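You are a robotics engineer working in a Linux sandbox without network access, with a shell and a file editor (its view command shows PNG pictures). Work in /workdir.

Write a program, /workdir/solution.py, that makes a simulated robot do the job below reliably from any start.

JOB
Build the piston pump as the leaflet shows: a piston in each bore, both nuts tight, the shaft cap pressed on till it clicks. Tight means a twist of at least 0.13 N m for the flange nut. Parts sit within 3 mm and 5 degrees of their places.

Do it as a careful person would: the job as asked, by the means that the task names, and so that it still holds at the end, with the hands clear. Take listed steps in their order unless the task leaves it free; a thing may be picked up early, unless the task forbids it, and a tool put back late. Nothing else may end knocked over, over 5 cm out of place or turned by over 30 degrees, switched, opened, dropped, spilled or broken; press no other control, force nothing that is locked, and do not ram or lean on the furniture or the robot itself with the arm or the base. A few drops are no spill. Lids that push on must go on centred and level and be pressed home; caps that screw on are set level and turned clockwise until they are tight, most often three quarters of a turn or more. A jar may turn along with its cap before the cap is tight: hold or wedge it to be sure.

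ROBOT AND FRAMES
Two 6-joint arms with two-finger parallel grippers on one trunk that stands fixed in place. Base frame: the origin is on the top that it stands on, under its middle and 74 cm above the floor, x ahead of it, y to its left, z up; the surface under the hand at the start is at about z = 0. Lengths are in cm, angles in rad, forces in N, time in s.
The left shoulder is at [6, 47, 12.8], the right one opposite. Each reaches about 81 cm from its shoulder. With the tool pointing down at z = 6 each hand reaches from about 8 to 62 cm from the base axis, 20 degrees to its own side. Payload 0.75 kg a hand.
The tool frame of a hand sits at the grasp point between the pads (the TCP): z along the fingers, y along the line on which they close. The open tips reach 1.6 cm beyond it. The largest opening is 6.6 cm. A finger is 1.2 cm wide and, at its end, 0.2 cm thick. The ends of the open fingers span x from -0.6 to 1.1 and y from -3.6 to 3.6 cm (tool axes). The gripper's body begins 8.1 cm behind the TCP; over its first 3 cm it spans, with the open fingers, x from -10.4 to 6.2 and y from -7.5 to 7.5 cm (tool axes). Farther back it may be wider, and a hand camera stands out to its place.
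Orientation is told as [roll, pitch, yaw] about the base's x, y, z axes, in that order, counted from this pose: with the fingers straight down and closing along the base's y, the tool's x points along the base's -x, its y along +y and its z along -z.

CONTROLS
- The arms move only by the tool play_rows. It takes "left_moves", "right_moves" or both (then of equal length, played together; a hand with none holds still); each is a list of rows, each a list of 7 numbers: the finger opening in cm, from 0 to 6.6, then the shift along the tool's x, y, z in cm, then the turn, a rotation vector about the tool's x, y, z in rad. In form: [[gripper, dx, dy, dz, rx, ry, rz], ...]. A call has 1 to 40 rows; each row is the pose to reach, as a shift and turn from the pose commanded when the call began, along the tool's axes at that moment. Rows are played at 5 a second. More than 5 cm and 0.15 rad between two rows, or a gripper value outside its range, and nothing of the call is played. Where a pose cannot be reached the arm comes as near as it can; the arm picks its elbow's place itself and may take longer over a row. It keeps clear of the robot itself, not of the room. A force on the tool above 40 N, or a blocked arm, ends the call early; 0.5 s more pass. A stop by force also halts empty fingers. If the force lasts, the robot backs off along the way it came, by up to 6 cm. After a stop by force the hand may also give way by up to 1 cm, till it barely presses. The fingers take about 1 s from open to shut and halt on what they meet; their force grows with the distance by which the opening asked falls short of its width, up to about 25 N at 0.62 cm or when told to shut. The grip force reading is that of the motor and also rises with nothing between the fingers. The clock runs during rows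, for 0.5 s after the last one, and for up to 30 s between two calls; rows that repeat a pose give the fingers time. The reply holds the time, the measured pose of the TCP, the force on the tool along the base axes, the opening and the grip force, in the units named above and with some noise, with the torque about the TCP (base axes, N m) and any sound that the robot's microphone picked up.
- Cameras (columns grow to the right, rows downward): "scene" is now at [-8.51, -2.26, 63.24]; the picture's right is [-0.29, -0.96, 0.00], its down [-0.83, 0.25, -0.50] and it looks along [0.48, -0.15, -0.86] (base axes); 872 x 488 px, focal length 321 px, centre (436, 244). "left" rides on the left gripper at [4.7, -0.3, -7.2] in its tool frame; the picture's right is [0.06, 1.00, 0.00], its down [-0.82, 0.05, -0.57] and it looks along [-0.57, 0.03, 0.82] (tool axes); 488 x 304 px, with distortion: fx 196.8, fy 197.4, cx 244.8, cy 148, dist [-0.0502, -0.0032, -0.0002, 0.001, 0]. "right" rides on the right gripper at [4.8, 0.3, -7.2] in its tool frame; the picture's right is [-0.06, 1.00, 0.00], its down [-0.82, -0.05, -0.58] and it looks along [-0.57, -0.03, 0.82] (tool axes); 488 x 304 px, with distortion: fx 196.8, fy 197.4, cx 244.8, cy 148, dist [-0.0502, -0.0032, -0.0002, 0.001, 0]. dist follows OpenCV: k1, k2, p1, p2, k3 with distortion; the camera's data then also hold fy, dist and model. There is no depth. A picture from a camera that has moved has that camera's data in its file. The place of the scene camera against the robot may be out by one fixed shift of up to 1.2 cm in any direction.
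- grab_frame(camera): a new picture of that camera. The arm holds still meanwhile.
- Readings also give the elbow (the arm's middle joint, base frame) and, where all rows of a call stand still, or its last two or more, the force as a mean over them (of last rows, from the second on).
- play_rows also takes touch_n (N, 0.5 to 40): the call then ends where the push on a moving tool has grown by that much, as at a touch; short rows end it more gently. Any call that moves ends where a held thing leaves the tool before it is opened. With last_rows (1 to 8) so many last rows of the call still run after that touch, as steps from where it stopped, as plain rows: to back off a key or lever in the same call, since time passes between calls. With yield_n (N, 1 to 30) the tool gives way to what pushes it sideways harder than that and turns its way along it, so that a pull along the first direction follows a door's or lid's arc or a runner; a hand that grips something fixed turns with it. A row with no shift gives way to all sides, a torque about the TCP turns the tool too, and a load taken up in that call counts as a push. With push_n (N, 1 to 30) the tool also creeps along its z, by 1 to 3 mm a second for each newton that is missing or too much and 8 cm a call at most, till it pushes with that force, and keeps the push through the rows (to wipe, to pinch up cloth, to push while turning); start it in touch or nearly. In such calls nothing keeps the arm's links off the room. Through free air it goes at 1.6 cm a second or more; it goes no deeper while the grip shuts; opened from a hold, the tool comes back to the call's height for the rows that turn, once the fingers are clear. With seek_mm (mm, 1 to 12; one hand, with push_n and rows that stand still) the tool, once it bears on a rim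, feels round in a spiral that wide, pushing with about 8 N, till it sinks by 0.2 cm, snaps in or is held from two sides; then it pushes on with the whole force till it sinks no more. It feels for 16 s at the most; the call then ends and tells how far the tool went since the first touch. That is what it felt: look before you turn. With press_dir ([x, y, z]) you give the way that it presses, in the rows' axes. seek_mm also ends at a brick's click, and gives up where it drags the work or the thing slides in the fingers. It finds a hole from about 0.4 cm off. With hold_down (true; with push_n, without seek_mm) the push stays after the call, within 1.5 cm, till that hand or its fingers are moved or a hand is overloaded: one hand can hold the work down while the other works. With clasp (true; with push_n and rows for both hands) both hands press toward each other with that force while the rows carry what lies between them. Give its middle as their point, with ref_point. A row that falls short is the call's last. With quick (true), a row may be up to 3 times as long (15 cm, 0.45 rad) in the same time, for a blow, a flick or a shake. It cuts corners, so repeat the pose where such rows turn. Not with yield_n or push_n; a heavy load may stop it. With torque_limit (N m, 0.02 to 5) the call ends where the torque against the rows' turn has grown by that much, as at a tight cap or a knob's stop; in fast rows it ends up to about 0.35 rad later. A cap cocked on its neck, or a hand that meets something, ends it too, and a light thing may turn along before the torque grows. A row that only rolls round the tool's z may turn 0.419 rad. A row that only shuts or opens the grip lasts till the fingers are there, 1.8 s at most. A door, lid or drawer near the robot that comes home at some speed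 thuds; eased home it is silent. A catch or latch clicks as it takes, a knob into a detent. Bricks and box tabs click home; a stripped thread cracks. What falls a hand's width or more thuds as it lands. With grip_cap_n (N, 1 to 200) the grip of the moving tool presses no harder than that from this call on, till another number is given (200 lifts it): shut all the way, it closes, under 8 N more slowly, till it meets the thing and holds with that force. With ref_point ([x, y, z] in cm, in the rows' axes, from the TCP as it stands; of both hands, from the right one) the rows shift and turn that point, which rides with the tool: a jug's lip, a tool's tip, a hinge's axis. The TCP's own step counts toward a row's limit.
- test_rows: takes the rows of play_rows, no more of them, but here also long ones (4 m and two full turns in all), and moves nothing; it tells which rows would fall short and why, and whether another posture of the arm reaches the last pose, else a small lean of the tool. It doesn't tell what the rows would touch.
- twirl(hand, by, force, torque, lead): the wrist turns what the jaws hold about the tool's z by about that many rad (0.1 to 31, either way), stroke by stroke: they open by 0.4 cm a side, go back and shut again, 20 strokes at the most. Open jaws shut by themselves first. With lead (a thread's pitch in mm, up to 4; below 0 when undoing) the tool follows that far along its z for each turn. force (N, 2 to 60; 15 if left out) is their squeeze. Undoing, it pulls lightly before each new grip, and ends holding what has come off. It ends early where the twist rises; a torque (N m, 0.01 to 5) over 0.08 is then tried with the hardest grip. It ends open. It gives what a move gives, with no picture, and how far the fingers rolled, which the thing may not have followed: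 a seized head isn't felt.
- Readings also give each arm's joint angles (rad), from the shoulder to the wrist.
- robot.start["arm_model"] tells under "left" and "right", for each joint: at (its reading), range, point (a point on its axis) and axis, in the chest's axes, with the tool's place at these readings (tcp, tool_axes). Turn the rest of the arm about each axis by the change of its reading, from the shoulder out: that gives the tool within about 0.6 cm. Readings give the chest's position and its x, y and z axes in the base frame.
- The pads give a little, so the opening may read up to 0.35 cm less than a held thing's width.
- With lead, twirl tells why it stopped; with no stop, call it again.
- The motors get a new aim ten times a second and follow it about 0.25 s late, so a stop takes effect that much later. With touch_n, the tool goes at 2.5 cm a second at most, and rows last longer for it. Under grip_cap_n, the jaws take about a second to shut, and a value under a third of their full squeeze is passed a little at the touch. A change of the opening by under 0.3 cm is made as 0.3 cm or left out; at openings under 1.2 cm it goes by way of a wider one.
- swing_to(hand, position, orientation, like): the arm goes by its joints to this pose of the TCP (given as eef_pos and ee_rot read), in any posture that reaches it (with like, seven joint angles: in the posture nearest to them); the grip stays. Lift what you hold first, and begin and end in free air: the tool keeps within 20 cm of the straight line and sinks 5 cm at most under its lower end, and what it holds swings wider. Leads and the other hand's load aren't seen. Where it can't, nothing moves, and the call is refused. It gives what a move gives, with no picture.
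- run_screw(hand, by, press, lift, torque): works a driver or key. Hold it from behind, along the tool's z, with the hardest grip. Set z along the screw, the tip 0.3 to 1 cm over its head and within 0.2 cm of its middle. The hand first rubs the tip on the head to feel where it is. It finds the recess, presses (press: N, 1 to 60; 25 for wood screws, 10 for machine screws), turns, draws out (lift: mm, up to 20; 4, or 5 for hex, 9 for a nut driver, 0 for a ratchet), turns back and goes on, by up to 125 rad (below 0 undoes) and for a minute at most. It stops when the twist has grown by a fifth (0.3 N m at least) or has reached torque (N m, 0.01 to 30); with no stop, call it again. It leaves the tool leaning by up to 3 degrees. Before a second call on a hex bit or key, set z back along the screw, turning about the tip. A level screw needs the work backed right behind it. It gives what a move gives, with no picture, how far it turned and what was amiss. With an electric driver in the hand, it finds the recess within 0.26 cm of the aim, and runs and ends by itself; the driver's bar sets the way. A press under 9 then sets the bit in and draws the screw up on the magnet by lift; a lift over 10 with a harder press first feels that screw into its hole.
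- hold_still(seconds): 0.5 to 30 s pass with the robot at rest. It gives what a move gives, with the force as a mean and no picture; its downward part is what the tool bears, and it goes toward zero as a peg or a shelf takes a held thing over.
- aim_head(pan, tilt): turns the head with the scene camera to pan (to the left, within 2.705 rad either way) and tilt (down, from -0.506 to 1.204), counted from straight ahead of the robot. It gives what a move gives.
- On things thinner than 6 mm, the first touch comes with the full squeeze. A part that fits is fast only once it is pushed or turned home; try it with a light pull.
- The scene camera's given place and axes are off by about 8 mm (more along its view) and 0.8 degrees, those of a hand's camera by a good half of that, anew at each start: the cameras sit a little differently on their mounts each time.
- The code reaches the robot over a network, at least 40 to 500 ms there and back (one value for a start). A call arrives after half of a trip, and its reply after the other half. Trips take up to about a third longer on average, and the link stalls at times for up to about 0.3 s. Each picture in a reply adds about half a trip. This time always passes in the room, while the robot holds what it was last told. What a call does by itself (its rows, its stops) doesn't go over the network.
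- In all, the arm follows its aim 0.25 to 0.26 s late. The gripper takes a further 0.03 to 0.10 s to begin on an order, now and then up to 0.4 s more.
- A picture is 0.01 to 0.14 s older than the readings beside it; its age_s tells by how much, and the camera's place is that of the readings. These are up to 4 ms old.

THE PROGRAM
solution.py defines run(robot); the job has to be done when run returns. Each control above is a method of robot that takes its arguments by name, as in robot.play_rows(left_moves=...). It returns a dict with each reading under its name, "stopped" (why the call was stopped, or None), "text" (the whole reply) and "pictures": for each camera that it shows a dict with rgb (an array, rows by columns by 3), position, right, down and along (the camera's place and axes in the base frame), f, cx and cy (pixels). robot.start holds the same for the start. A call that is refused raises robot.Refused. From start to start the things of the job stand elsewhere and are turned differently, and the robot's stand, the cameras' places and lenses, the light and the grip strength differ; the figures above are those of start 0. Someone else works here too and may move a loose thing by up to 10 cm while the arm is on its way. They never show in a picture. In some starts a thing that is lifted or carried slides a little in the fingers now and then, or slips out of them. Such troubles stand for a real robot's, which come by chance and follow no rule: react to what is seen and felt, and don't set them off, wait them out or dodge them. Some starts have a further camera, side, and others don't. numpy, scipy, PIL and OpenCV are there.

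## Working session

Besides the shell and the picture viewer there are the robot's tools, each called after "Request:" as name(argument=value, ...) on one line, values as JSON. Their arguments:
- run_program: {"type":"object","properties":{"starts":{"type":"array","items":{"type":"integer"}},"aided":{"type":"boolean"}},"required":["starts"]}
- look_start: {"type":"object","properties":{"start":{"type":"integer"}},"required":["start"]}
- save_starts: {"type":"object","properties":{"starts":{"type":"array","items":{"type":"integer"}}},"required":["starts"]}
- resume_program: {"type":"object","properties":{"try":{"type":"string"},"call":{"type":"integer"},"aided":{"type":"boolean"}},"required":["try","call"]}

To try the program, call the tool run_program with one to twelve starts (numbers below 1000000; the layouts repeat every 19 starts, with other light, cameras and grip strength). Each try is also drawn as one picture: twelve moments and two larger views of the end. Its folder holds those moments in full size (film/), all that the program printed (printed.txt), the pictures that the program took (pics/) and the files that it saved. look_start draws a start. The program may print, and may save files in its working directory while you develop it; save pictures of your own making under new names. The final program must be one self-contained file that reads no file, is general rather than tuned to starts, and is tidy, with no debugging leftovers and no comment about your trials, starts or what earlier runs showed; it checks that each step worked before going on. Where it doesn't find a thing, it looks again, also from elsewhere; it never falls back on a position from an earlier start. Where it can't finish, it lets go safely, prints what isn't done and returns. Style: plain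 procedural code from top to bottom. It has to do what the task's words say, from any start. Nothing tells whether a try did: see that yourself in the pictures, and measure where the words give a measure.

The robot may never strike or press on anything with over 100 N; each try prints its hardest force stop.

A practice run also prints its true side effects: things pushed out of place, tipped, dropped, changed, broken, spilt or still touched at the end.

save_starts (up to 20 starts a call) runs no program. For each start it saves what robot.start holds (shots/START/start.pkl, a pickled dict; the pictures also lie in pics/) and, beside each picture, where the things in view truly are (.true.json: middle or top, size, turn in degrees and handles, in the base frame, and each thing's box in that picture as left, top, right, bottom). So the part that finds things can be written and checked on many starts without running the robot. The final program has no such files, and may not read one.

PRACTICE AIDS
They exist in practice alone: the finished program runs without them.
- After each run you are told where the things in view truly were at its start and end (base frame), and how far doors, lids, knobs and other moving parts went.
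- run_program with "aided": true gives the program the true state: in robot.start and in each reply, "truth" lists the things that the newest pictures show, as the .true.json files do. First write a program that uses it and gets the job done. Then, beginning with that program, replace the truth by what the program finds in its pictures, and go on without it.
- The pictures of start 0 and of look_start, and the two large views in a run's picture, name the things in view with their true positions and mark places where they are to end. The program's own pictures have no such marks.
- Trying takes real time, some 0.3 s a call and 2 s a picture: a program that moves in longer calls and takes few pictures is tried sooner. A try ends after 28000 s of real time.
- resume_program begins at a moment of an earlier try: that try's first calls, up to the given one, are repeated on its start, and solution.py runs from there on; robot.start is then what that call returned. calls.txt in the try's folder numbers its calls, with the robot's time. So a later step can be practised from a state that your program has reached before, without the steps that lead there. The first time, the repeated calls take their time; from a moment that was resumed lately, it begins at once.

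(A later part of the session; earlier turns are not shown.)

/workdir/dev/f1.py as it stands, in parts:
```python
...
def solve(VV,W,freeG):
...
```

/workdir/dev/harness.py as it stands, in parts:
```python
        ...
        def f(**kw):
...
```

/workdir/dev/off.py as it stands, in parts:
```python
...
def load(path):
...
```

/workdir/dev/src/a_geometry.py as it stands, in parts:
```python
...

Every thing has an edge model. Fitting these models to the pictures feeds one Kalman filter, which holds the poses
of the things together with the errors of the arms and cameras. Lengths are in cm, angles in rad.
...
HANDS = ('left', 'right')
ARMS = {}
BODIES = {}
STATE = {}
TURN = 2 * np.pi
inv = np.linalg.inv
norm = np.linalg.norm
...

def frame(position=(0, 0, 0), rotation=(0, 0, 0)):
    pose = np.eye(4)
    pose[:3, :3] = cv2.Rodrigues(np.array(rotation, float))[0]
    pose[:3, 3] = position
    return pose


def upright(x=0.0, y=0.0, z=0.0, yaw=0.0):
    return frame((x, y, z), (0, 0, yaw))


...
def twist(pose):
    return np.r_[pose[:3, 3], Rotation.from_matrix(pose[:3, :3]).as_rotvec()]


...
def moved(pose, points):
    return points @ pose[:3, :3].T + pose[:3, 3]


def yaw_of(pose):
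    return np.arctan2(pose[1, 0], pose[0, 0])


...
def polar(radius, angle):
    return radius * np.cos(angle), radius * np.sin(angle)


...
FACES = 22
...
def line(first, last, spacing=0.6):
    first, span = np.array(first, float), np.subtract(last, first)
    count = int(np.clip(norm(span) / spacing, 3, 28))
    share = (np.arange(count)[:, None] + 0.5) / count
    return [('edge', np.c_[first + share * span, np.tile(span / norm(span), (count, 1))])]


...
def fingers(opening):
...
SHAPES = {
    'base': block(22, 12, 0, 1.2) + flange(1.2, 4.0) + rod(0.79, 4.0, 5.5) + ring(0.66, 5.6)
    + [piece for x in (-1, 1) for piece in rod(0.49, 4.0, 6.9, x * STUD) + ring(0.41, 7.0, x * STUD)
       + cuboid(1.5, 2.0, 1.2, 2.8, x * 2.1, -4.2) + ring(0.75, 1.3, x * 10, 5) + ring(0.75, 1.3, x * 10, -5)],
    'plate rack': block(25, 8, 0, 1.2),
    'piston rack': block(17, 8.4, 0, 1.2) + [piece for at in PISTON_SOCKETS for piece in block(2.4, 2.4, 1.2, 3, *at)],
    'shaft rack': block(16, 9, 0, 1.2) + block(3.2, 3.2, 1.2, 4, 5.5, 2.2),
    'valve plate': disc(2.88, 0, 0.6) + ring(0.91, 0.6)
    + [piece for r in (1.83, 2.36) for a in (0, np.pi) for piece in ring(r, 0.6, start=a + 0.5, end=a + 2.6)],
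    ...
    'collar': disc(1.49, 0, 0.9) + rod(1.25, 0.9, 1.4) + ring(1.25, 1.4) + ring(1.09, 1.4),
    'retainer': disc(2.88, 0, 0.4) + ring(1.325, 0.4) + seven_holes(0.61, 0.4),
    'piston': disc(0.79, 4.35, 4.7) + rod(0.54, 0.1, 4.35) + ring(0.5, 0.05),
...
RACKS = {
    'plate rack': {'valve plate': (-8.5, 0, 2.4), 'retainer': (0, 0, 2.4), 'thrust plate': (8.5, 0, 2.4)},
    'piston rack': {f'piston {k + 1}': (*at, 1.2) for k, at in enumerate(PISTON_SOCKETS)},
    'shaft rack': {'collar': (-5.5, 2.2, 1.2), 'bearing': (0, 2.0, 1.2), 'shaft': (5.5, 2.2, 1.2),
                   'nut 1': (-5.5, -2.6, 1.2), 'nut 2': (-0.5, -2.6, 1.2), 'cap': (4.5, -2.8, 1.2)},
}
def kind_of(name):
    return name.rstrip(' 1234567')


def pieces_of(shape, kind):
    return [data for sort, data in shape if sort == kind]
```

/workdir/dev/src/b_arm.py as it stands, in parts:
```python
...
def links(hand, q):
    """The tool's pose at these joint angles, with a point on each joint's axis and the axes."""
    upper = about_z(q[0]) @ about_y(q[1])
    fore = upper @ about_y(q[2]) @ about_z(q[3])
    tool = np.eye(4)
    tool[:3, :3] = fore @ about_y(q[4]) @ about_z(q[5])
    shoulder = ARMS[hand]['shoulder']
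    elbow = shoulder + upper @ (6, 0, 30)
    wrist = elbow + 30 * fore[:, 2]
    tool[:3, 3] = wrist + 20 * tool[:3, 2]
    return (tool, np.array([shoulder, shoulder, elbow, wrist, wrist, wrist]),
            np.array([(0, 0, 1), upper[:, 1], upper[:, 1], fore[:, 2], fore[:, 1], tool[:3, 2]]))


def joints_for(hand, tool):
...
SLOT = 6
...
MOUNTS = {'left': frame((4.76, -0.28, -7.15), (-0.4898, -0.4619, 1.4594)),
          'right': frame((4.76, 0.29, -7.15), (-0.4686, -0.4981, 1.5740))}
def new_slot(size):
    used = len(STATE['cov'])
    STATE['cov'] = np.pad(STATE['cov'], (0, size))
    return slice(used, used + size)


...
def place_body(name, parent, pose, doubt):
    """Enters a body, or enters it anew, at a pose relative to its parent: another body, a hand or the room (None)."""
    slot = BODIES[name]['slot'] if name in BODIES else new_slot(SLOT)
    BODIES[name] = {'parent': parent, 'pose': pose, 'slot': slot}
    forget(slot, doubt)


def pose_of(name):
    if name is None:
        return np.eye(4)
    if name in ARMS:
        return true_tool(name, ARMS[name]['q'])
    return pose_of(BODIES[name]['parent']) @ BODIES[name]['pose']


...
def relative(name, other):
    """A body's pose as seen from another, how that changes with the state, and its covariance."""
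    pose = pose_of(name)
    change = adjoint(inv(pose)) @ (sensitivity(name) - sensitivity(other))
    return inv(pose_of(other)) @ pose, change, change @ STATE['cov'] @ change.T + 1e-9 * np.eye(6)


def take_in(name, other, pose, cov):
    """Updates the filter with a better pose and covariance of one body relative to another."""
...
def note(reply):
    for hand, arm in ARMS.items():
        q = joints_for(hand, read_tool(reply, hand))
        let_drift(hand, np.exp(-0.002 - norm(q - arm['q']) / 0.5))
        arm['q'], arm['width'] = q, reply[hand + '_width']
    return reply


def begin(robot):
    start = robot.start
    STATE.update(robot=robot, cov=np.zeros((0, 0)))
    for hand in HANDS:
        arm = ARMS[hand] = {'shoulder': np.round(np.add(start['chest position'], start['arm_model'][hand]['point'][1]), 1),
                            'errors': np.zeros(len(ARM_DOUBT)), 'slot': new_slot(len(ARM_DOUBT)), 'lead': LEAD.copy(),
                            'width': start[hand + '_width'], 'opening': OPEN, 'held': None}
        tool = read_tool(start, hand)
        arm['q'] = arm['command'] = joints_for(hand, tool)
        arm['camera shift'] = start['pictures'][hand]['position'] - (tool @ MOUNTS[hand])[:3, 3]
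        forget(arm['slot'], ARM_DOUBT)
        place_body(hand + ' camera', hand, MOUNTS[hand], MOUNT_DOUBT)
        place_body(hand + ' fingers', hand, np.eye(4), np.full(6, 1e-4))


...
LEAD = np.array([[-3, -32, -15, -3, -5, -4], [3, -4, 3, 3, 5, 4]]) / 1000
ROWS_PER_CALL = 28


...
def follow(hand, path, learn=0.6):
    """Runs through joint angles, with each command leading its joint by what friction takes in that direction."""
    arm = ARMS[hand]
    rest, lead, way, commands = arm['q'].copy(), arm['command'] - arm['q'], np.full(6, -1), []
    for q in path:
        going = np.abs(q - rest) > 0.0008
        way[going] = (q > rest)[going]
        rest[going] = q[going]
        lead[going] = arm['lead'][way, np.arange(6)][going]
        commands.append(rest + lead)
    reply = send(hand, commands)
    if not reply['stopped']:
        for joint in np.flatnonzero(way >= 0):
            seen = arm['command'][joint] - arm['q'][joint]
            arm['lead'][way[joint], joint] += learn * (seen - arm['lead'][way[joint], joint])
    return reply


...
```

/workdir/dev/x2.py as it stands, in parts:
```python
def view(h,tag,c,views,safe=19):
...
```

View /tmp/f.png

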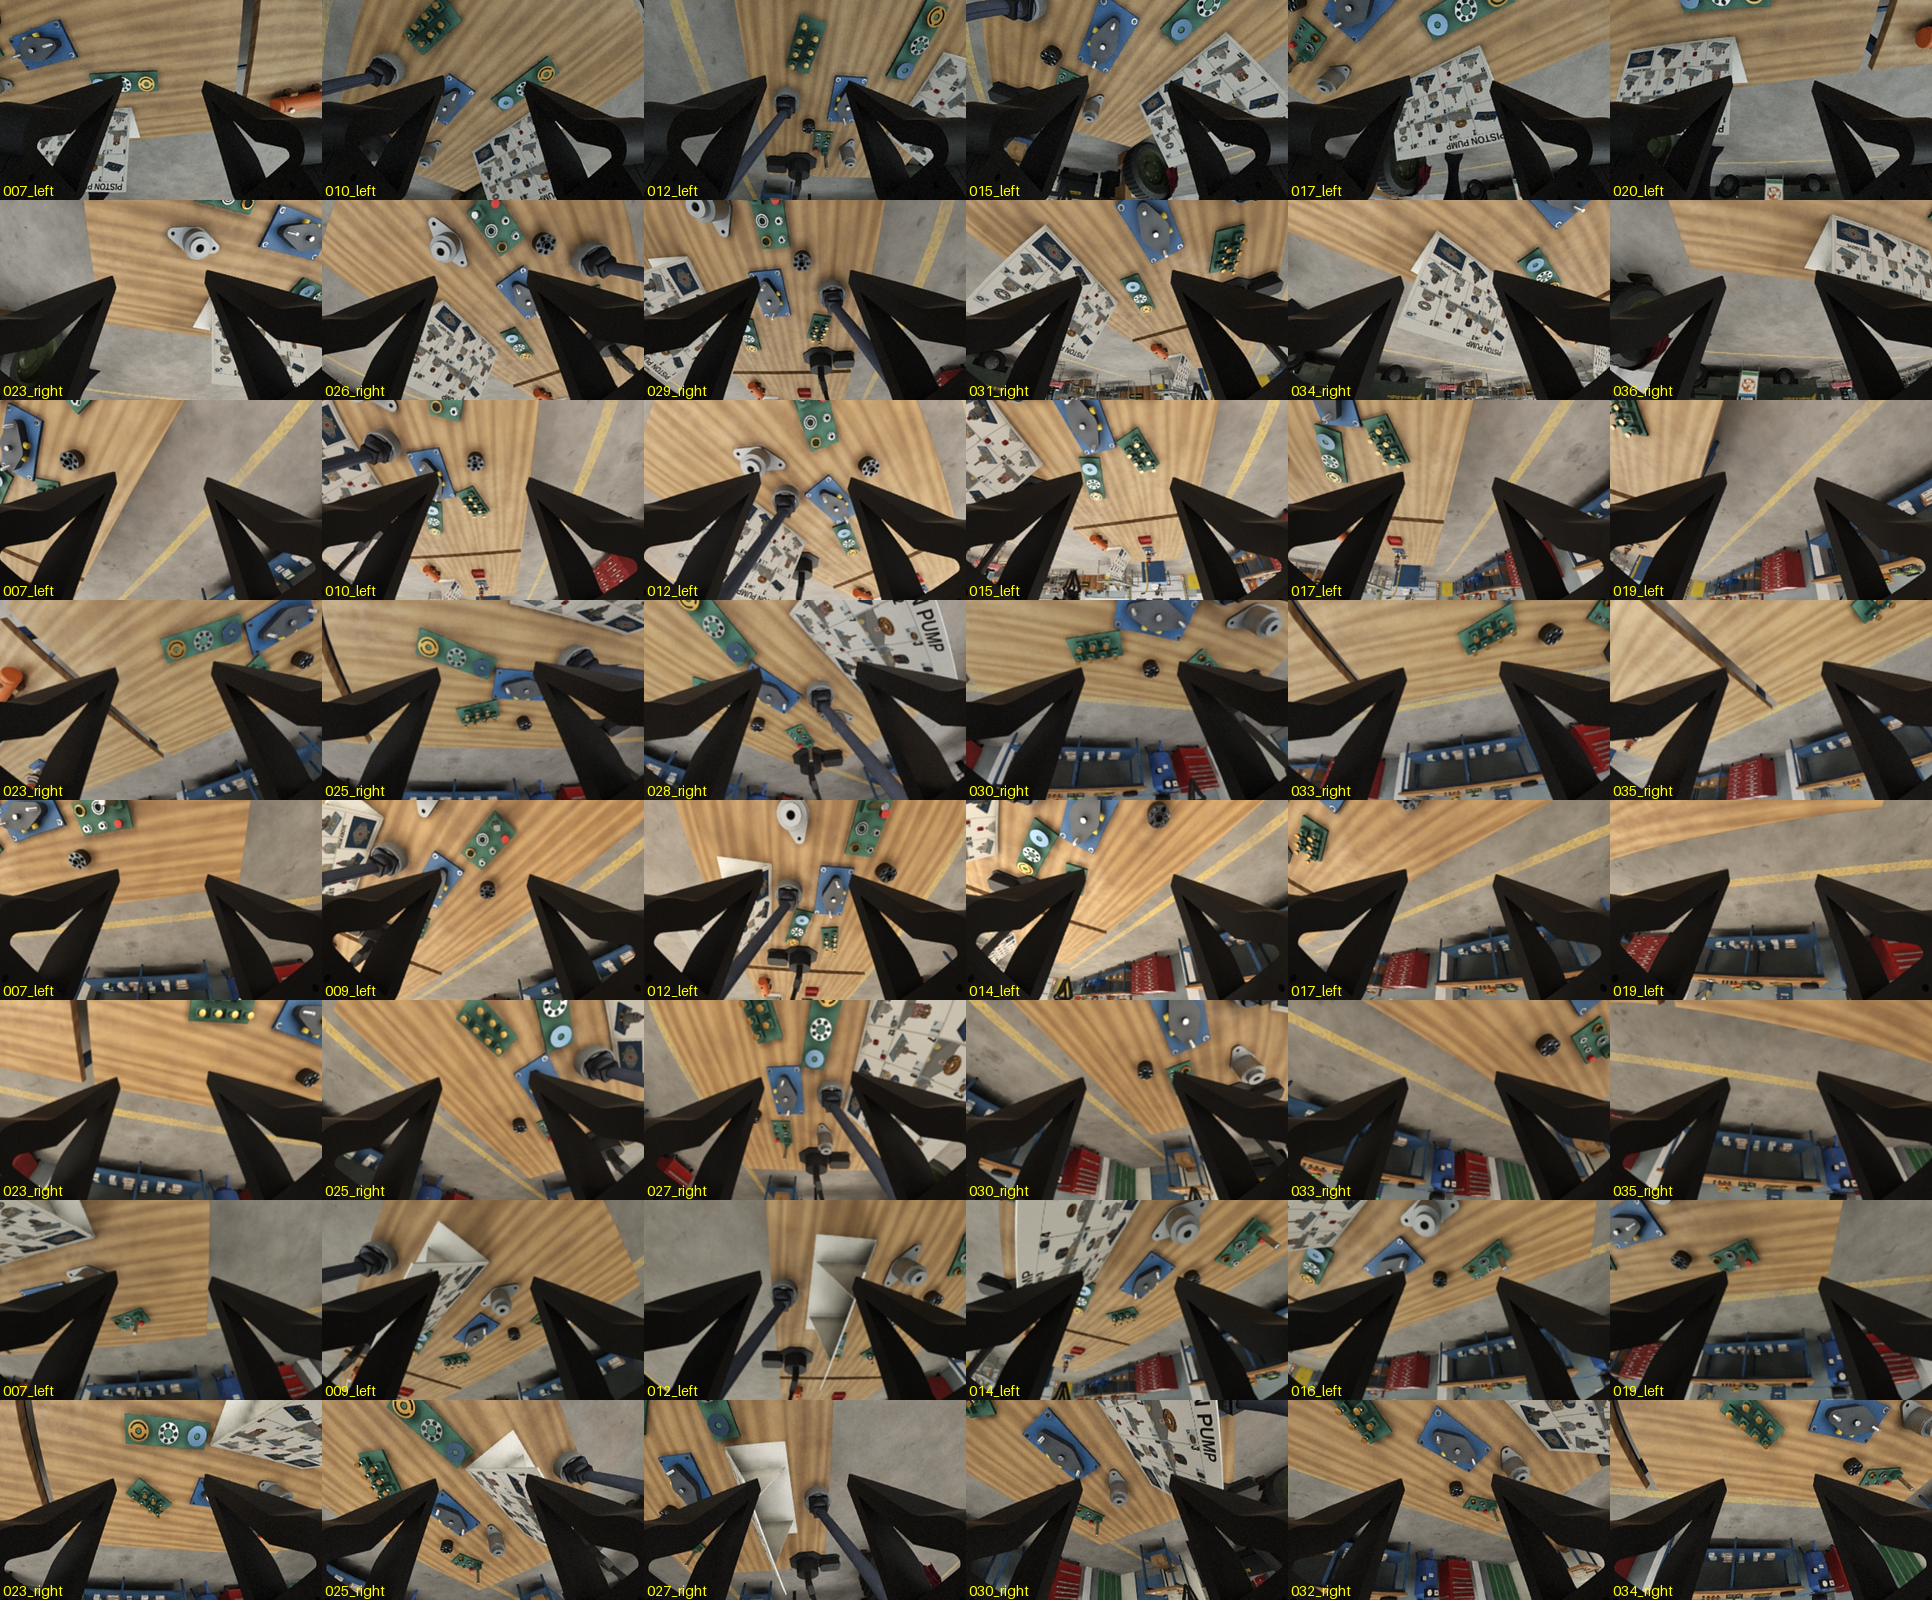

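```bash
cd /workdir/dev/src; cat > c_vision.py <<'E'
# ---------------------------------------------------------------- fitting edge models to pictures

BORDER = np.array([26, 16])
RANDOM = np.random.default_rng(0)


def shape_of(name):
    if kind_of(name) in SHAPES:
        return SHAPES[kind_of(name)]
    return fingers(ARMS[BODIES[name]['parent']]['width']) if name.endswith('fingers') else []


def solids_of(names, origin):
    """The faces of these bodies' solids, in the frame whose pose is given."""
    found = [np.zeros((0, FACES, 4))]
    for name in names:
        faces = np.array(pieces_of(shape_of(name), 'solid')).reshape(-1, FACES, 4)
        pose = inv(origin) @ pose_of(name)
        normals = faces[..., :3] @ pose[:3, :3].T
        found.append(np.dstack([normals, faces[..., 3] + normals @ pose[:3, 3]]))
    return np.concatenate(found)


def hidden(points, eye, solids, skip, grow):
    """Which points the solids hide from the eye. Each line of sight starts a little way off its point."""
    sight = eye - points
    start = points + skip * sight / norm(sight, axis=1, keepdims=True)
    normals = solids[..., :3].reshape(-1, 3).T.astype(np.float32)
    outside = start.astype(np.float32) @ normals - (solids[..., 3].ravel() + grow).astype(np.float32)
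    rate = sight.astype(np.float32) @ normals
    crossing = (-outside / np.where(np.abs(rate) < 1e-6, 1e-6, rate)).reshape(len(points), -1, FACES)
    entering = (rate <= -1e-6).reshape(crossing.shape)
    return (np.where(entering, crossing, 0).max(2, initial=0) < np.where(entering, 1, crossing).min(2, initial=1)).any(1)


def edges_of(name, eye):
    """A body's edges as points with tangents, its outlines as seen from the eye included (all in its own frame)."""
    shape = shape_of(name)
    edges = pieces_of(shape, 'edge')
    for x, y, radius, bottom, top in pieces_of(shape, 'wall'):
        facing = np.arctan2(eye[1] - y, eye[0] - x)
        spread = np.arccos(min(1, radius / np.hypot(eye[0] - x, eye[1] - y)))
        for angle in (facing + spread, facing - spread) if spread > 0.3 and top - bottom > 0.8 else ():
            foot = np.add((x, y), polar(radius, angle))
            edges += pieces_of(line((*foot, bottom), (*foot, top), 0.4), 'edge')
    return np.vstack(edges)


def children(name):
    return [other for other, body in BODIES.items() if body['parent'] == name]


def project(view, points):
    return points[..., :2] / np.maximum(points[..., 2:], 1.0) * view['focal'] + view['centre']


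def sample(image, pixels, how=cv2.INTER_LINEAR):
    return cv2.remap(image, pixels.astype(np.float32), None, how, borderMode=cv2.BORDER_CONSTANT)


def visible_edges(view, name):
    """The edges of a body, and for a rack those of its parts, that the picture should show; and their share of all."""
    origin = pose_of(name)
    camera = inv(origin) @ pose_of(view['camera'])
    group = [name] + (children(name) if name in RACKS else [])
    edges = []
    for member in group:
        pose = inv(origin) @ pose_of(member)
        own = edges_of(member, (inv(pose) @ camera)[:3, 3])
        edges.append(np.c_[moved(pose, own[:, :3]), own[:, 3:] @ pose[:3, :3].T])
    edges = np.vstack(edges)
    if not name.endswith('fingers'):
        edges = edges[~hidden(edges[:, :3], camera[:3, 3], solids_of(group, origin), 0.08, -0.01)]
    total = len(edges)
    points = moved(inv(camera), edges[:, :3])
    edges = edges[(points[:, 2] > 2) & (sample(view['valid'], project(view, points)[None])[0] > 0.99)]
    others = solids_of([other for other in BODIES if other not in group], origin)
    if len(edges):
        edges = edges[~hidden(edges[:, :3], camera[:3, 3], others, 0.35, 0.1)]
    return edges, len(edges) / max(total, 1)


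def linearised(view, edges, pose):
    """The edges' pixels and unit normals, and how the pixels move with the body's pose."""
    points = moved(pose, edges[:, :3])
    scale = view['focal'][:, None] / points[:, 2, None, None]
    by_point = scale * np.concatenate([np.tile(np.eye(2), (len(points), 1, 1)), -points[:, :2, None] / points[:, 2:, None]], 2)
    by_shift = by_point @ pose[:3, :3]
    along = (by_shift @ edges[:, 3:, None])[..., 0]
    normals = np.c_[-along[:, 1], along[:, 0]] / (norm(along, axis=1, keepdims=True) + 1e-9)
    return project(view, points), normals, np.concatenate([by_shift, np.cross(edges[:, None, :3], by_shift)], 2)


def doubled(normals):
    return np.stack([normals[..., 0] ** 2 - normals[..., 1] ** 2, 2 * normals[..., 0] * normals[..., 1]], -1)


def edge_field(view, blur):
    if blur not in view['fields']:
        view['fields'][blur] = cv2.GaussianBlur(view['fields'][0], (0, 0), blur)
    return view['fields'][blur]


def likely_poses(view, edges, pose, cov):
    """Samples poses from the prior and narrows them down to those whose edges fall on edges of the picture."""
    edges = edges[::1 + len(edges) // 220]
    _, normals, motion = linearised(view, edges, pose)
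    stiffness = np.einsum('nki,nkj->ij', motion, motion) / len(edges)
    reach = np.sqrt(np.trace(stiffness @ cov))
    if reach < 0.8:
        return [pose]
    prior, weights = inv(cov), doubled(normals)
    trials = RANDOM.standard_normal((int(np.clip(reach * 150, 300, 2000)), 6)) @ np.linalg.cholesky(cov).T * 1.3
    blurs = [blur for blur in (4, 2.5, 1.5, 0.8) if blur < max(0.9, reach / 2.5)] + [0.8]
    for blur in blurs:
        points = edges[:, :3] + trials[:, None, :3] + np.cross(trials[:, None, 3:], edges[:, :3])
        scores = (sample(edge_field(view, blur), project(view, moved(pose, points))) * weights).mean((1, 2))
        scores -= 0.0008 * np.einsum('ki,ij,kj->k', trials, prior, trials)
        best = []
        for trial in trials[np.argsort(-scores)[:200]]:
            gaps = np.array(best).reshape(-1, 6) - trial
            if len(best) < 16 and np.all(np.einsum('ki,ij,kj->k', gaps, stiffness, gaps) > (0.6 + blur / 2) ** 2):
                best.append(trial)
        step = np.linalg.cholesky(inv(3 * prior + 4 * stiffness / blur ** 2))
        trials = np.vstack([best, np.repeat(best, 30, 0) + RANDOM.standard_normal((len(best) * 30, 6)) @ step.T])
    return [pose] + [pose @ frame(trial[:3], trial[3:]) for trial in best[:4]]


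def nearest_edges(view, pixels, normals, window):
    """How far along its normal each point finds an edge of the picture, and how clear that edge is."""
    steps = np.arange(-window - 1, window + 1.01, 0.5)
    strip = sample(view['image'], pixels[:, None] + normals[:, None] * steps[:, None], cv2.INTER_CUBIC)
    slope, steps = norm(strip[:, 2:] - strip[:, :-2], axis=2), steps[2:-2]
    before, middle, after = slope[:, :-2], slope[:, 1:-1], slope[:, 2:]
    merit = (middle >= before) * (middle > after) * np.sqrt(middle) * np.exp(-0.75 * (steps / window) ** 2)
    pick = np.arange(len(pixels)), merit.argmax(1)
    bend = np.minimum(before[pick] - 2 * middle[pick] + after[pick], -1e-6)
    offsets = steps[pick[1]] + np.clip(0.25 * (before[pick] - after[pick]) / bend, -0.25, 0.25)
    agreement = (sample(view['fields'][0], (pixels + normals * offsets[:, None])[None])[0] * doubled(normals)).sum(1)
    return offsets, (merit[pick] > 0) * np.clip(1.6 * agreement - 0.1, 0, 1)


def refined(view, edges, pose, prior_pose, cov):
    """Pulls a pose onto the picture's edges. Gives its merit, the share of edges found, the pose and its covariance."""
    prior = inv(cov)
    worth = min(1, 50 / len(edges)) / 0.3 ** 2
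    for window in (3, 2.5, 2, 2, 1.5):
        pixels, normals, motion = linearised(view, edges, pose)
        offsets, clarity = nearest_edges(view, pixels, normals, window)
        slopes = np.einsum('nk,nki->ni', normals, motion)
        away, step = twist(inv(prior_pose) @ pose), np.zeros(6)
        for _ in range(3):
            weights = worth * clarity / (1 + ((offsets - slopes @ step) / (0.35 * window)) ** 2)
            known = prior + slopes.T @ (slopes * weights[:, None])
            step = np.linalg.solve(known, slopes.T @ (weights * offsets) - prior @ away)
        pose = pose @ frame(step[:3], step[3:])
    support = np.mean(clarity * np.exp(-((offsets - slopes @ step) / 0.9) ** 2))
    return support - 0.002 * (away + step) @ prior @ (away + step), support, pose, inv(known)


def best_fit(view, name, search=None):
    """Fits one body. The search for it spans the filter's doubt, or at most the given one."""
    edges, share = visible_edges(view, name)
    if len(edges) < 12:
        return {'merit': 0.0, 'support': 0.0, 'share': 0.0}
    pose, _, cov = relative(name, view['camera'])
    span = cov if search is None else inv(inv(cov) + np.diag(np.array(search) ** -2.0))
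    fits = [refined(view, edges, guess, pose, cov) for guess in likely_poses(view, edges, pose, span)]
    return dict(zip(('merit', 'support', 'pose', 'cov'), max(fits, key=lambda found: found[0])), share=share)


def fit(view, name, least=0.35, search=None):
    """Fits one body and, if enough of its edges are there, takes the result into the filter."""
    found = best_fit(view, name, search)
    if found['merit'] >= least:
        take_in(name, view['camera'], found['pose'], found['cov'])
    return found['merit'] >= least


def view_of(hand, picture):
    """Undistorts a hand camera's picture and works out its edge directions."""
    axes = Rotation.from_matrix(np.transpose([picture['right'], picture['down'], picture['along']])).as_rotvec()
    ARMS[hand]['q'] = joints_for(hand, frame(picture['position'] - ARMS[hand]['camera shift'], axes) @ inv(MOUNTS[hand]))
    lens = np.array([[picture['f'], 0, picture['cx']], [0, picture.get('fy', picture['f']), picture['cy']], [0, 0, 1]])
    pinhole = lens.copy()
    pinhole[:2, 2] += BORDER
    rgb = np.asarray(picture['rgb'], np.float32)
    size = tuple((rgb.shape[1::-1] + 2 * BORDER).tolist())
    source = cv2.initUndistortRectifyMap(lens, np.array(picture.get('dist', np.zeros(5))), None, pinhole, size, cv2.CV_32FC2)[0]
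    valid = cv2.erode(sample(np.ones(rgb.shape[:2], np.float32), source), np.ones((7, 7)))
    image = cv2.GaussianBlur(cv2.remap(rgb, source, None, cv2.INTER_CUBIC, borderMode=cv2.BORDER_REPLICATE), (0, 0), 0.55)
    evened = 255 * (np.maximum(cv2.GaussianBlur(image, (0, 0), 0.5) + 12, 0) / 255) ** 0.7
    across, down = cv2.Sobel(evened, -1, 1, 0) / 8, cv2.Sobel(evened, -1, 0, 1) / 8
    field = np.dstack([(across ** 2 - down ** 2).sum(2), (2 * across * down).sum(2)])
    field *= (valid / ((across ** 2 + down ** 2).sum(2) + 6.0 ** 2))[..., None]
    return {'hand': hand, 'camera': hand + ' camera', 'q': ARMS[hand]['q'], 'image': image, 'valid': valid,
            'fields': {0: field}, 'focal': np.diag(pinhole)[:2], 'centre': pinhole[:2, 2]}


def look(hand):
    return view_of(hand, STATE['robot'].grab_frame(camera=hand)['pictures'][hand])


E
cd ..; cat > lib.py <<'E'
import glob,pickle,types,sys,time,json
exec(compile(''.join(open(f).read() for f in sorted(glob.glob('/workdir/dev/src/*.py'))),'src','exec'))
np.set_printoptions(precision=3,suppress=True,linewidth=220)
def overlay(view,names,S=3,col=((255,0,255),(0,255,255),(0,255,0),(0,0,255),(255,255,0))):
    im=cv2.resize(np.clip(view['image'],0,255).astype(np.uint8),None,fx=S,fy=S,interpolation=cv2.INTER_CUBIC)[...,::-1].copy()
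    for k,n in enumerate(names):
        e,_=visible_edges(view,n)
        for u in project(view,moved(inv(pose_of(view['camera']))@pose_of(n),e[:,:3])): cv2.circle(im,tuple(np.round(((u+.5)*S-.5)*16).astype(int).tolist()),int(5*S+2),col[k%len(col)],-1,cv2.LINE_AA,4)
    return im
def sheet(ims,cols,f):
    ims=ims+[0*ims[0]]*(-len(ims)%cols); cv2.imwrite(f,np.vstack([np.hstack(ims[k:k+cols]) for k in range(0,len(ims),cols)]))
def reset(start):
    ARMS.clear(); BODIES.clear(); STATE.clear(); begin(types.SimpleNamespace(start=start))
E
cat > t1.py <<'E'
from lib import *
for s in range(19):
    st=pickle.load(open(f'../shots/{s}/start.pkl','rb')); reset(st); o=[]
    for h in HANDS:
        v=view_of(h,st['pictures'][h]); t=time.time(); f=best_fit(v,h+' fingers'); take_in(h+' fingers',v['camera'],f['pose'],f['cov'])
        o.append(f"{f['merit']:.2f} {f['support']:.2f} {twist(inv(MOUNTS[h])@BODIES[h+' camera']['pose'])[:3]} {time.time()-t:.2f}s")
    T=[x for f in glob.glob(f'../shots/{s}/pics/*true.json') for x in (lambda j: j if isinstance(j,list) else j.get('things',[]))(json.load(open(f))) if 'leaflet' in x['name']]
    print(s,o,{k:v for k,v in T[0].items() if k not in('name','box')} if T else None)
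E
python3 t1.py
```

```text
0 ['0.94 0.96 [-0.173 -0.258 -0.849] 0.05s', '0.96 0.97 [ 0.282 -0.109  0.347] 0.04s'] None
1 ['0.90 0.93 [-0.717 -0.718 -0.974] 0.04s', '0.97 0.99 [ 0.556 -0.354 -0.438] 0.04s'] {'centre': [63.9, 14.2, 13.3], 'size': [42.0, 19.3, 26.5], 'yaw': -90.0, 'tilt': 0, 'foot_top_z': [0.0, 26.5]}
2 ['0.93 0.95 [0.337 0.264 1.098] 0.05s', '0.93 0.95 [ 0.577  0.196 -0.07 ] 0.05s'] None
3 ['0.90 0.91 [-0.242  0.105  0.836] 0.04s', '0.91 0.92 [ 0.266  0.569 -0.037] 0.04s'] {'centre': [64.4, -4.6, 13.3], 'size': [42.0, 19.3, 26.5], 'yaw': -101.0, 'tilt': 0, 'foot_top_z': [0.0, 26.5]}
4 ['0.98 0.98 [-0.072  0.082 -0.035] 0.04s', '0.95 0.95 [-0.049 -0.163  0.132] 0.04s'] None
5 ['0.90 0.90 [-0.132 -0.234  0.335] 0.04s', '0.96 0.97 [-0.232  0.06   0.212] 0.04s'] None
6 ['0.95 0.96 [-0.22  -0.245  0.532] 0.04s', '0.93 0.94 [ 0.22  -0.354  0.094] 0.04s'] None
7 ['0.89 0.91 [-0.204 -0.108  1.183] 0.04s', '0.97 0.99 [-0.435 -0.019  0.119] 0.04s'] None
8 ['0.94 0.95 [-0.318  0.096  0.786] 0.04s', '0.98 0.99 [ 0.113 -0.422 -0.296] 0.04s'] None
9 ['0.90 0.91 [-0.253 -0.035 -0.847] 0.04s', '0.83 0.83 [ 0.063  0.239 -0.143] 0.04s'] None
10 ['0.95 0.95 [ 0.092 -0.134  0.105] 0.04s', '0.95 0.96 [0.038 0.094 0.323] 0.04s'] None
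11 ['0.97 0.97 [ 0.065 -0.155 -0.271] 0.04s', '0.92 0.93 [-0.048 -0.104 -0.466] 0.04s'] None
12 ['0.92 0.93 [-0.036  0.441 -0.677] 0.04s', '0.92 0.93 [ 0.022  0.1   -0.498] 0.04s'] None
13 ['0.96 0.97 [-0.276  0.041  0.267] 0.04s', '0.80 0.81 [-0.384  0.     0.59 ] 0.04s'] None
14 ['0.96 0.97 [-0.152 -0.2    0.065] 0.04s', '0.93 0.94 [ 0.03   0.099 -0.397] 0.04s'] {'centre': [65.2, -16.2, 13.3], 'size': [42.0, 19.3, 26.5], 'yaw': -98.0, 'tilt': 0, 'foot_top_z': [0.0, 26.5]}
15 ['0.95 0.97 [ 0.585  0.13  -0.176] 0.04s', '0.93 0.93 [-0.244  0.168  0.429] 0.04s'] {'centre': [65.6, -10.6, 13.3], 'size': [42.0, 19.3, 26.5], 'yaw': -89.0, 'tilt': 0, 'foot_top_z': [0.0, 26.5]}
16 ['0.96 0.97 [0.177 0.548 0.022] 0.04s', '0.95 0.96 [-0.61   0.099 -0.176] 0.04s'] None
17 ['0.97 0.98 [ 0.163 -0.358  0.355] 0.04s', '0.95 0.96 [ 0.032 -0.047 -1.071] 0.04s'] None
18 ['0.95 0.96 [ 0.014 -0.253  0.162] 0.04s', '0.89 0.90 [-0.091  0.367  0.758] 0.04s'] None
```

```bash
cd /workdir/dev/src; cat > d_find.py <<'E'
# ---------------------------------------------------------------- finding things

ON_TABLE = (5, 5, 0.02, 0.001, 0.001, 0.3)
IN_RACK = (0.05, 0.05, 0.02, 0.005, 0.005, 0.05)
PAINTED = {'base': ('blue', 22, 12), 'plate rack': ('green', 25, 8), 'piston rack': ('green', 17, 8.4), 'shaft rack': ('green', 16, 9)}
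HUES = {'green': (125, 185), 'blue': (200, 235)}
SYMMETRY = {'barrel': 7, 'retainer': 7, 'housing': 2, 'valve plate': 2, 'nut': 6}
LANDMARKS = (*PAINTED, 'barrel', 'housing')


def on_plane(view, pixels, height):
    camera = pose_of(view['camera'])
    rays = np.c_[(pixels - view['centre']) / view['focal'], np.ones(len(pixels))] @ camera[:3, :3].T
    return camera[:3, 3] + rays * (height - camera[2, 3]) / np.minimum(rays[:, 2:], -0.01)


def in_work_area(points):
    return np.min([norm(points[..., :2] - arm['shoulder'][:2], axis=-1) for arm in ARMS.values()], 0) < 76


def patches(view, colour):
    """Patches of a paint as rectangles on the table: middle, direction, length and width."""
    hue, saturation, value = cv2.split(cv2.cvtColor(np.maximum(view['image'], 0), cv2.COLOR_RGB2HSV))
    mask = (hue > HUES[colour][0]) & (hue < HUES[colour][1]) & (saturation > 0.3) & (value > 35) & (view['valid'] > 0)
    mask = cv2.morphologyEx(mask.astype(np.uint8), cv2.MORPH_CLOSE, np.ones((3, 3)))
    found = []
    for contour in cv2.findContours(mask, cv2.RETR_EXTERNAL, cv2.CHAIN_APPROX_NONE)[0]:
        points = on_plane(view, contour[:, 0], 1.2)
        if cv2.contourArea(contour) > 150 and in_work_area(points).all():
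            middle, sides, angle = cv2.minAreaRect(points[:, :2].astype(np.float32))
            if 4 < min(sides) < 18 and 8 < max(sides) < 31:
                found.append((np.array(middle), np.radians(angle + 90 * (sides[1] > sides[0])), max(sides), min(sides)))
    return found


def drop_body(name):
    for child in children(name):
        drop_body(child)
    STATE['spare'].append(BODIES.pop(name)['slot'])


def enter(name, pose):
    """Enters a thing that stands on the table, a rack together with its parts."""
    place_body(name, None, pose, ON_TABLE)
    for part, position in RACKS.get(name, {}).items():
        place_body(part, name, frame(position), IN_RACK)


def choose(view, guesses, least):
    """Tries (name, pose) guesses on a picture and keeps the one that fits best, if it is good enough."""
    results = []
    for name, pose in guesses:
        enter(name, pose)
        results.append((best_fit(view, name, (0.6, 0.6, 0.6, 0.03, 0.03, 0.05)), name, pose))
        drop_body(name)
    results = [result for result in results if result[0]['merit'] >= least and result[0]['share'] > 0.6]
    if not results:
        return False
    found, name, pose = max(results, key=lambda result: result[0]['merit'])
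    enter(name, pose)
    take_in(name, view['camera'], found['pose'], found['cov'])
    return True


def agreement(view, edges, spots, blur):
    """How well the picture bears out these edges at each (x, y, z, yaw) spot in the room."""
    back = inv(pose_of(view['camera']))
    turns = np.exp(1j * spots[:, 3:])
    pixels = []
    for points in (edges[:, :3], edges[:, :3] + 0.1 * edges[:, 3:]):
        flat = turns * (points[:, 0] + 1j * points[:, 1])
        points = np.dstack([flat.real, flat.imag, points[:, 2] + 0 * flat.real]) + spots[:, None, :3]
        pixels.append(project(view, moved(back, points)))
    along = pixels[1] - pixels[0]
    weights = -doubled(along / (norm(along, axis=2, keepdims=True) + 1e-9))
    return (sample(edge_field(view, blur), pixels[0]) * weights).sum(2).mean(1)


def round_guesses(view, name, height=0.0):
    """Where on the table a round part may stand, judged by the circles on top of it."""
    rows, columns = np.mgrid[8:view['image'].shape[0] - 8:1.5, 8:view['image'].shape[1] - 8:1.5]
    edges = np.vstack(pieces_of(shape_of_kind(name), 'edge'))
    top = edges[:, 2].max()
    circles = edges[(edges[:, 2] > 0.75 * top) & (np.abs((edges[:, :2] * edges[:, 3:5]).sum(1)) < 1e-6)]
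    points = on_plane(view, np.c_[columns.ravel(), rows.ravel()], height + top)
    points = points[in_work_area(points) & (norm(points - pose_of(view['camera'])[:3, 3], axis=1) < 70)]
    spots = np.c_[points[:, :2], np.full(len(points), height), np.zeros(len(points))]
    circles = circles[::1 + len(circles) // 60]
    scores = np.concatenate([[]] + [agreement(view, circles, spots[k:k + 8000], 0.8) for k in range(0, len(spots), 8000)])
    guesses = []
    while len(guesses) < 4 and scores.max(initial=0) > 0.2:
        spot = spots[scores.argmax()]
        scores[norm(spots - spot, axis=1) < 1.5] = 0
        turned = spot + np.outer(np.arange(0, TURN / SYMMETRY.get(kind_of(name), 99), 0.06), (0, 0, 0, 1))
        guesses.append((name, upright(*turned[agreement(view, edges[edges[:, 2] > 0], turned, 0.8).argmax()])))
    return guesses


def shape_of_kind(name):
    return SHAPES[kind_of(name)]


def near_known(point, names, distance):
    return any(norm(pose_of(name)[:2, 3] - point[:2]) < distance for name in names if name in BODIES)


def survey(view):
    """Fits the things that are known and looks for the others. Gives the places that deserve a closer look."""
    for name in sorted(set(LANDMARKS) & set(BODIES), key=lambda known: (known not in PAINTED, -visible_edges(view, known)[1], known)):
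        if visible_edges(view, name)[1] > 0.4:
            fit(view, name, 0.42)
    leads = []
    for colour in HUES:
        for middle, direction, length, width in patches(view, colour):
            names = [name for name, paint in PAINTED.items() if paint[0] == colour]
            if not near_known(middle, names, 8):
                guesses = [(name, upright(*middle, 0, direction + flip)) for name in names for flip in (0, np.pi)
                           if name not in BODIES and -1.5 < length - PAINTED[name][1] < 3 and -1.2 < width - PAINTED[name][2] < 4]
                if not choose(view, guesses, 0.5):
                    leads.append((colour, middle, length * width))
    for name in ('barrel', 'housing'):
        if name not in BODIES:
            choose(view, round_guesses(view, name), 0.5)
    return leads


E
python3 - <<'E'
import re
p='/workdir/dev/src/b_arm.py'; s=open(p).read()
s=s.replace("slot = BODIES[name]['slot'] if name in BODIES else new_slot(SLOT)","slot = BODIES[name]['slot'] if name in BODIES else STATE['spare'].pop() if STATE['spare'] else new_slot(SLOT)")
s=s.replace("STATE.update(robot=robot, cov=np.zeros((0, 0)))","STATE.update(robot=robot, cov=np.zeros((0, 0)), spare=[])")
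s=s.replace("""            arm['lead'][way[joint], joint] += learn * (seen - arm['lead'][way[joint], joint])
""","""            arm['lead'][way[joint], joint] += learn * (seen - arm['lead'][way[joint], joint])
        arm['lead'] = np.clip(arm['lead'], LEAD - LEAD_RANGE, LEAD + LEAD_RANGE)
""").replace("ROWS_PER_CALL = 28\n","LEAD_RANGE = np.array([12, 30, 20, 8, 14, 12]) / 1000\nROWS_PER_CALL = 28\n")
open(p,'w').write(s)
E
cd ..; cat > t2.py <<'E'
from lib import *
_bf=best_fit
def best_fit(view,name,search=None):
    f=_bf(view,name,search); OUT.append(f"{'?' if search else ''}{name[:7]} {f['merit']:.2f}/{f['share']:.1f}"); return f
import lib; lib.best_fit=best_fit
for s in map(int,sys.argv[1:]):
    L=pickle.load(open(f'../runs/007_start{s}/log.pkl','rb')); st=L[0][2]; reset(st); OUT=[]; ims=[]; VV=[]
    for h in HANDS: fit(view_of(h,st['pictures'][h]),h+' fingers')
    for n,kw,r in L[1:]:
        if isinstance(r,str): continue
        if 't' in r: note(r)
        else:
            h=kw['camera']; OUT=[]; t=time.time(); v=view_of(h,r['pictures'][h]); survey(v); print(s,h,'%.1fs'%(time.time()-t),' '.join(OUT)); ims.append(overlay(v,[n for n in LANDMARKS if n in BODIES],1)); VV.append(v)
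    for n in LANDMARKS+('valve plate','shaft','piston 1'):
        if n in BODIES: print('  ',n,pose_of(n)[:3,3].round(1),round(np.degrees(yaw_of(pose_of(n)))),end='')
    print(); 
    for h in HANDS: print('  ',h,np.degrees(ARMS[h]['errors'][:8]).round(1),ARMS[h]['errors'][8:11])
    print([ {k:x[k] for k in('centre','yaw')} for n,kw,r in L if not isinstance(r,str) for x in r.get('truth',[]) if 'leaflet' in x['name']][:1])
    sheet(ims,4,f'/tmp/s{s}.png'); pickle.dump((ARMS,BODIES,STATE['cov'],VV),open(f'/tmp/sv{s}.pkl','wb'))
E
python3 t2.py 0 4 6 18
```

```text
0 left 1.0s ?plate r 0.70/0.6 ?plate r 0.82/0.7 ?base 0.69/1.0 ?base 0.70/1.0 ?barrel 0.41/0.9 ?barrel 0.23/0.9 ?barrel 0.38/0.9 ?barrel 0.26/1.0 ?housing 0.30/1.0 ?housing 0.28/1.0 ?housing 0.32/0.9 ?housing 0.30/1.0
0 left 1.1s base 0.67/0.8 plate r 0.81/0.8 ?piston  0.54/1.0 ?piston  0.64/0.9 ?shaft r 0.23/0.9 ?shaft r 0.21/1.0 ?barrel 0.41/0.9 ?barrel 0.34/0.9 ?barrel 0.26/0.8 ?barrel 0.21/0.8 ?housing 0.29/0.9 ?housing 0.32/0.9 ?housing 0.27/0.9 ?housing 0.32/0.9
0 left 1.1s piston  0.76/1.0 plate r 0.80/1.0 base 0.62/0.7 ?shaft r 0.37/1.0 ?shaft r 0.51/1.0 ?barrel 0.33/0.9 ?barrel 0.29/0.9 ?barrel 0.27/0.9 ?barrel 0.21/0.8 ?housing 0.28/1.0 ?housing 0.30/0.8 ?housing 0.28/0.8 ?housing 0.28/1.0
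0 left 1.0s base 0.71/0.9 plate r 0.83/0.5 ?barrel 0.30/0.9 ?barrel 0.56/1.0 ?barrel 0.51/1.0 ?barrel 0.68/0.5 ?housing 0.36/0.8 ?housing 0.72/1.0 ?housing 0.27/1.0 ?housing 0.30/0.9
0 left 0.1s shaft r 0.61/0.8 plate r 0.87/0.6 base 0.70/0.5
0 left 0.0s 
0 right 0.1s base 0.68/0.8 housing 0.75/1.0
0 right 0.2s plate r 0.53/1.0 shaft r 0.72/0.9 base 0.73/0.7 barrel 0.69/1.0 housing 0.79/1.0
0 right 0.2s piston  0.51/1.0 base 0.64/0.9 shaft r 0.72/0.8 plate r 0.50/0.7 barrel 0.68/1.0 housing 0.87/0.6
0 right 0.1s plate r 0.62/1.0 base 0.73/0.9 piston  0.59/0.8
0 right 0.1s 
0 right 0.0s 
   base [23.   0.3  0. ] -90   plate rack [41.2 24.3  0. ] -98   piston rack [ 5.2 20.7  0. ] -106   shaft rack [ 16.6 -26.    0. ] -91   barrel [  8.9 -13.4  -0. ] 12   housing [ 30.9 -31.5  -0. ] 81   valve plate [42.5 32.7  2.4] -98   shaft [ 18.7 -31.5   1.2] -91   piston 1 [ 4.9 27.   1.2] -106
   left [ 0.9 -0.3  0.4 -1.3  2.3  0.5  0.1  0. ] [0.358 0.542 0.28 ]
   right [ 0.8  0.3 -0.5 -1.2  0.5  2.4  0.2 -0. ] [-0.183  0.192  0.159]
[]
4 left 0.8s ?barrel 0.29/0.8 ?barrel 0.63/1.0 ?barrel 0.61/1.0 ?barrel 0.24/1.0 ?housing 0.24/1.0 ?housing 0.21/1.0 ?housing 0.18/1.0 ?housing 0.20/1.0
4 left 0.5s barrel 0.65/1.0 ?housing 0.28/1.0 ?housing 0.27/1.0 ?housing 0.24/0.9 ?housing 0.25/1.0
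4 left 0.5s barrel 0.57/1.0 ?base 0.60/1.0 ?base 0.60/1.0 ?housing 0.74/0.7 ?housing 0.34/1.0 ?housing 0.23/1.0 ?housing 0.32/1.0
4 left 0.1s base 0.66/0.6 barrel 0.61/1.0
4 left 0.0s 
4 left 0.0s 
4 right 0.1s base 0.47/0.5
4 right 0.1s barrel 0.42/1.0
4 right 0.1s base 0.64/1.0 housing 0.69/1.0
4 right 0.1s base 0.67/0.6 barrel 0.38/1.0 housing 0.76/0.5
4 right 0.2s barrel 0.48/1.0 ?piston  0.21/0.8 ?piston  0.22/0.7 ?shaft r 0.47/0.8 ?shaft r 0.31/0.8
4 right 0.0s 
   base [16.6 -0.4  0. ] 89   barrel [33.3 10.5 -0. ] 45   housing [ 1.5 25.9  0. ] 103
   left [-0.1  0.6 -0.7 -1.2 -0.4 -0.5  0.2 -0. ] [0.234 0.141 0.696]
   right [ 0.6  0.4  0.1 -2.8 -0.4 -0.1 -0.2  0.1] [-0.27  -0.268  0.265]
[]
6 left 0.8s ?barrel 0.27/1.0 ?barrel 0.29/1.0 ?barrel 0.33/1.0 ?barrel 0.24/1.0 ?housing 0.18/1.0 ?housing 0.21/0.9 ?housing 0.21/1.0 ?housing 0.22/1.0
6 left 0.8s ?base 0.65/1.0 ?base 0.63/1.0 ?barrel 0.32/1.0 ?barrel 0.46/1.0 ?barrel 0.24/1.0 ?barrel 0.35/0.5 ?housing 0.79/1.0 ?housing 0.53/1.0 ?housing 0.27/1.0 ?housing 0.60/1.0
6 left 0.4s housing 0.77/1.0 ?barrel 0.00/0.0 ?barrel 0.94/0.1 ?barrel 0.27/1.0 ?barrel 0.25/1.0
6 left 0.4s base 0.69/1.0 housing 0.81/0.9 ?shaft r 0.54/1.0 ?shaft r 0.23/1.0 ?barrel 0.00/0.0 ?barrel 0.30/0.6 ?barrel 0.26/1.0 ?barrel 0.24/1.0
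6 left 0.3s shaft r 0.50/1.0 base 0.67/0.7 housing 0.71/0.8 ?barrel 0.00/0.0 ?barrel 0.27/1.0 ?barrel 0.49/1.0 ?barrel 0.35/0.6
6 left 0.4s shaft r 0.50/0.9 base 0.60/0.6 ?barrel 0.57/1.0 ?barrel 0.31/0.9 ?barrel 0.25/0.9 ?barrel 0.54/1.0
6 right 0.2s ?piston  0.50/1.0 ?piston  0.43/1.0 ?plate r 0.85/1.0 ?plate r 0.62/1.0
6 right 0.3s shaft r 0.50/1.0 plate r 0.78/0.9 base 0.74/0.8 barrel 0.43/1.0 housing 0.73/1.0 ?piston  0.58/0.7 ?piston  0.53/0.7
6 right 0.1s base 0.71/0.5
6 right 0.1s base 0.77/0.9 shaft r 0.46/0.8 housing 0.76/1.0
6 right 0.2s base 0.70/1.0 shaft r 0.52/1.0 piston  0.59/0.7 barrel 0.43/1.0 housing 0.81/0.8
6 right 0.1s piston  0.67/0.9 base 0.71/0.9 barrel 0.51/1.0 housing 0.78/0.5
   base [ 46.  -10.4   0. ] 90   plate rack [ 27.5 -36.6   0. ] 96   piston rack [ 51.8 -38.3   0. ] 57   shaft rack [64.5 19.4 -0. ] 103   barrel [61.   0.8 -0. ] 18   housing [40.3 12.5  0. ] 71   valve plate [ 28.4 -45.1   2.4] 96   shaft [61.1 24.3  1.2] 103   piston 1 [ 50.2 -44.4   1.2] 57
   left [-0.7  0.2  0.3  1.  -1.5 -0.8 -0.5  0.1] [-0.703  0.002  0.411]
   right [-1.4 -0.2  0.   4.9  2.   0.6 -0.  -0. ] [ 0.202 -0.927  0.19 ]
[]
18 left 1.0s ?base 0.64/0.7 ?base 0.62/0.7 ?barrel 0.65/1.0 ?barrel 0.65/1.0 ?barrel 0.20/1.0 ?barrel 0.15/0.7 ?housing 0.21/1.0 ?housing 0.23/1.0 ?housing 0.14/0.6 ?housing 0.13/0.9
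18 left 0.5s base 0.70/0.8 barrel 0.62/1.0 ?housing 0.20/1.0 ?housing 0.27/1.0 ?housing 0.23/0.6 ?housing 0.29/0.9
18 left 0.5s base 0.71/0.9 barrel 0.61/1.0 ?housing 0.75/0.9 ?housing 0.44/0.6 ?housing 0.22/1.0 ?housing 0.27/1.0
18 left 0.1s base 0.74/0.7
18 left 0.0s 
18 left 0.0s 
18 right 0.2s base 0.69/0.6 ?plate r 0.69/1.0 ?plate r 0.50/1.0
18 right 0.2s plate r 0.68/1.0 base 0.64/0.7 barrel 0.35/1.0 ?piston  0.47/1.0 ?piston  0.25/1.0 ?shaft r 0.25/1.0 ?shaft r 0.22/1.0
18 right 0.1s plate r 0.68/0.8 base 0.69/0.7 barrel 0.36/1.0 housing 0.39/1.0 ?piston  0.19/1.0 ?piston  0.20/1.0
18 right 0.2s base 0.72/0.7 barrel 0.37/1.0 housing 0.76/1.0 ?piston  0.58/1.0 ?piston  0.50/1.0
18 right 0.1s piston  0.58/1.0 barrel 0.41/1.0
18 right 0.0s 
   base [19.5 -2.   0. ] 135   plate rack [ 30.2 -25.5   0. ] 118   piston rack [40.1 -3.5 -0. ] 154   barrel [28.6 13.9 -0. ] 30   housing [-7.3 15.1 -0. ] 166   valve plate [ 34.2 -33.1   2.4] 118   piston 1 [46.4 -4.3  1.2] 154
   left [ 0.   0.   0.1  0.7 -0.4  2.1  0.   0.1] [0.73  0.57  0.322]
   right [-1.3 -0.2  0.2  4.2  1.5  0.8  0.2  0. ] [1.395 0.028 0.332]
[]
```

```bash
cd /workdir/dev; cat > t3.py <<'E'
from lib import *
import lib
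A,B,C,VV=pickle.load(open('/tmp/sv4.pkl','rb')); ARMS.update(A); BODIES.update(B); STATE['cov']=C
ims=[]
for k in(2,3,6,7,8,10):
    v=VV[k]; ARMS[v['hand']]['q']=v['q']; print(k,[(m.round(1),round(l,1),round(w,1)) for m,d,l,w in patches(v,'green')])
    hue,s,val=cv2.split(cv2.cvtColor(np.maximum(v['image'],0),cv2.COLOR_RGB2HSV)); m=(hue>125)&(hue<185)&(s>.3)&(val>35)
    im=np.clip(v['image'],0,255).astype(np.uint8)[...,::-1].copy(); im[m]=(0,255,0); ims.append(im)
A,B,C,VV=pickle.load(open('/tmp/sv6.pkl','rb'))
for k in(1,2,3,7,8,9): ims.append(np.clip(VV[k]['image'],0,255).astype(np.uint8)[...,::-1].copy())
sheet(ims,3,'/tmp/f.png')
E
python3 t3.py; grep -h -A12 leaflet ../shots/{0,4,6,18}/pics/*true.json | head -5; python3 - <<'E'
import json,glob
for s in range(19):
    for f in glob.glob(f'/workdir/shots/{s}/pics/*true.json'):
        j=json.load(open(f)); j=j if isinstance(j,list) else j['things']
        for x in j:
            if 'leaflet' in x['name']: print(s,x['centre'],x['yaw'],end=' | ')
E
```

```text
2 [(array([23. , 22.9]), 14.3, 8.3)]
3 []
6 [(array([ 22.2, -28.5]), 15.7, 4.2)]
7 [(array([  4.8, -17.7]), 14.2, 7.2)]
8 [(array([22.6, 23.7]), 16.7, 5.1), (array([  5. , -16.1]), 11.1, 7.0), (array([ 19.7, -25.8]), 10.8, 7.4)]
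10 [(array([23.1, 24.1]), 18.3, 8.4)]
1 [63.9, 14.2, 13.3] -90.0 | 1 [63.9, 14.2, 13.3] -90.0 | 1 [63.9, 14.2, 13.3] -90.0 | 1 [63.9, 14.2, 13.3] -90.0 | 3 [64.4, -4.6, 13.3] -101.0 | 3 [64.4, -4.6, 13.3] -101.0 | 3 [64.4, -4.6, 13.3] -101.0 | 3 [64.4, -4.6, 13.3] -101.0 | 14 [65.2, -16.2, 13.3] -98.0 | 14 [65.2, -16.2, 13.3] -98.0 | 14 [65.2, -16.2, 13.3] -98.0 | 14 [65.2, -16.2, 13.3] -98.0 | 15 [65.6, -10.6, 13.3] -89.0 | 15 [65.6, -10.6, 13.3] -89.0 | 15 [65.6, -10.6, 13.3] -89.0 | 15 [65.6, -10.6, 13.3] -89.0 | 
```

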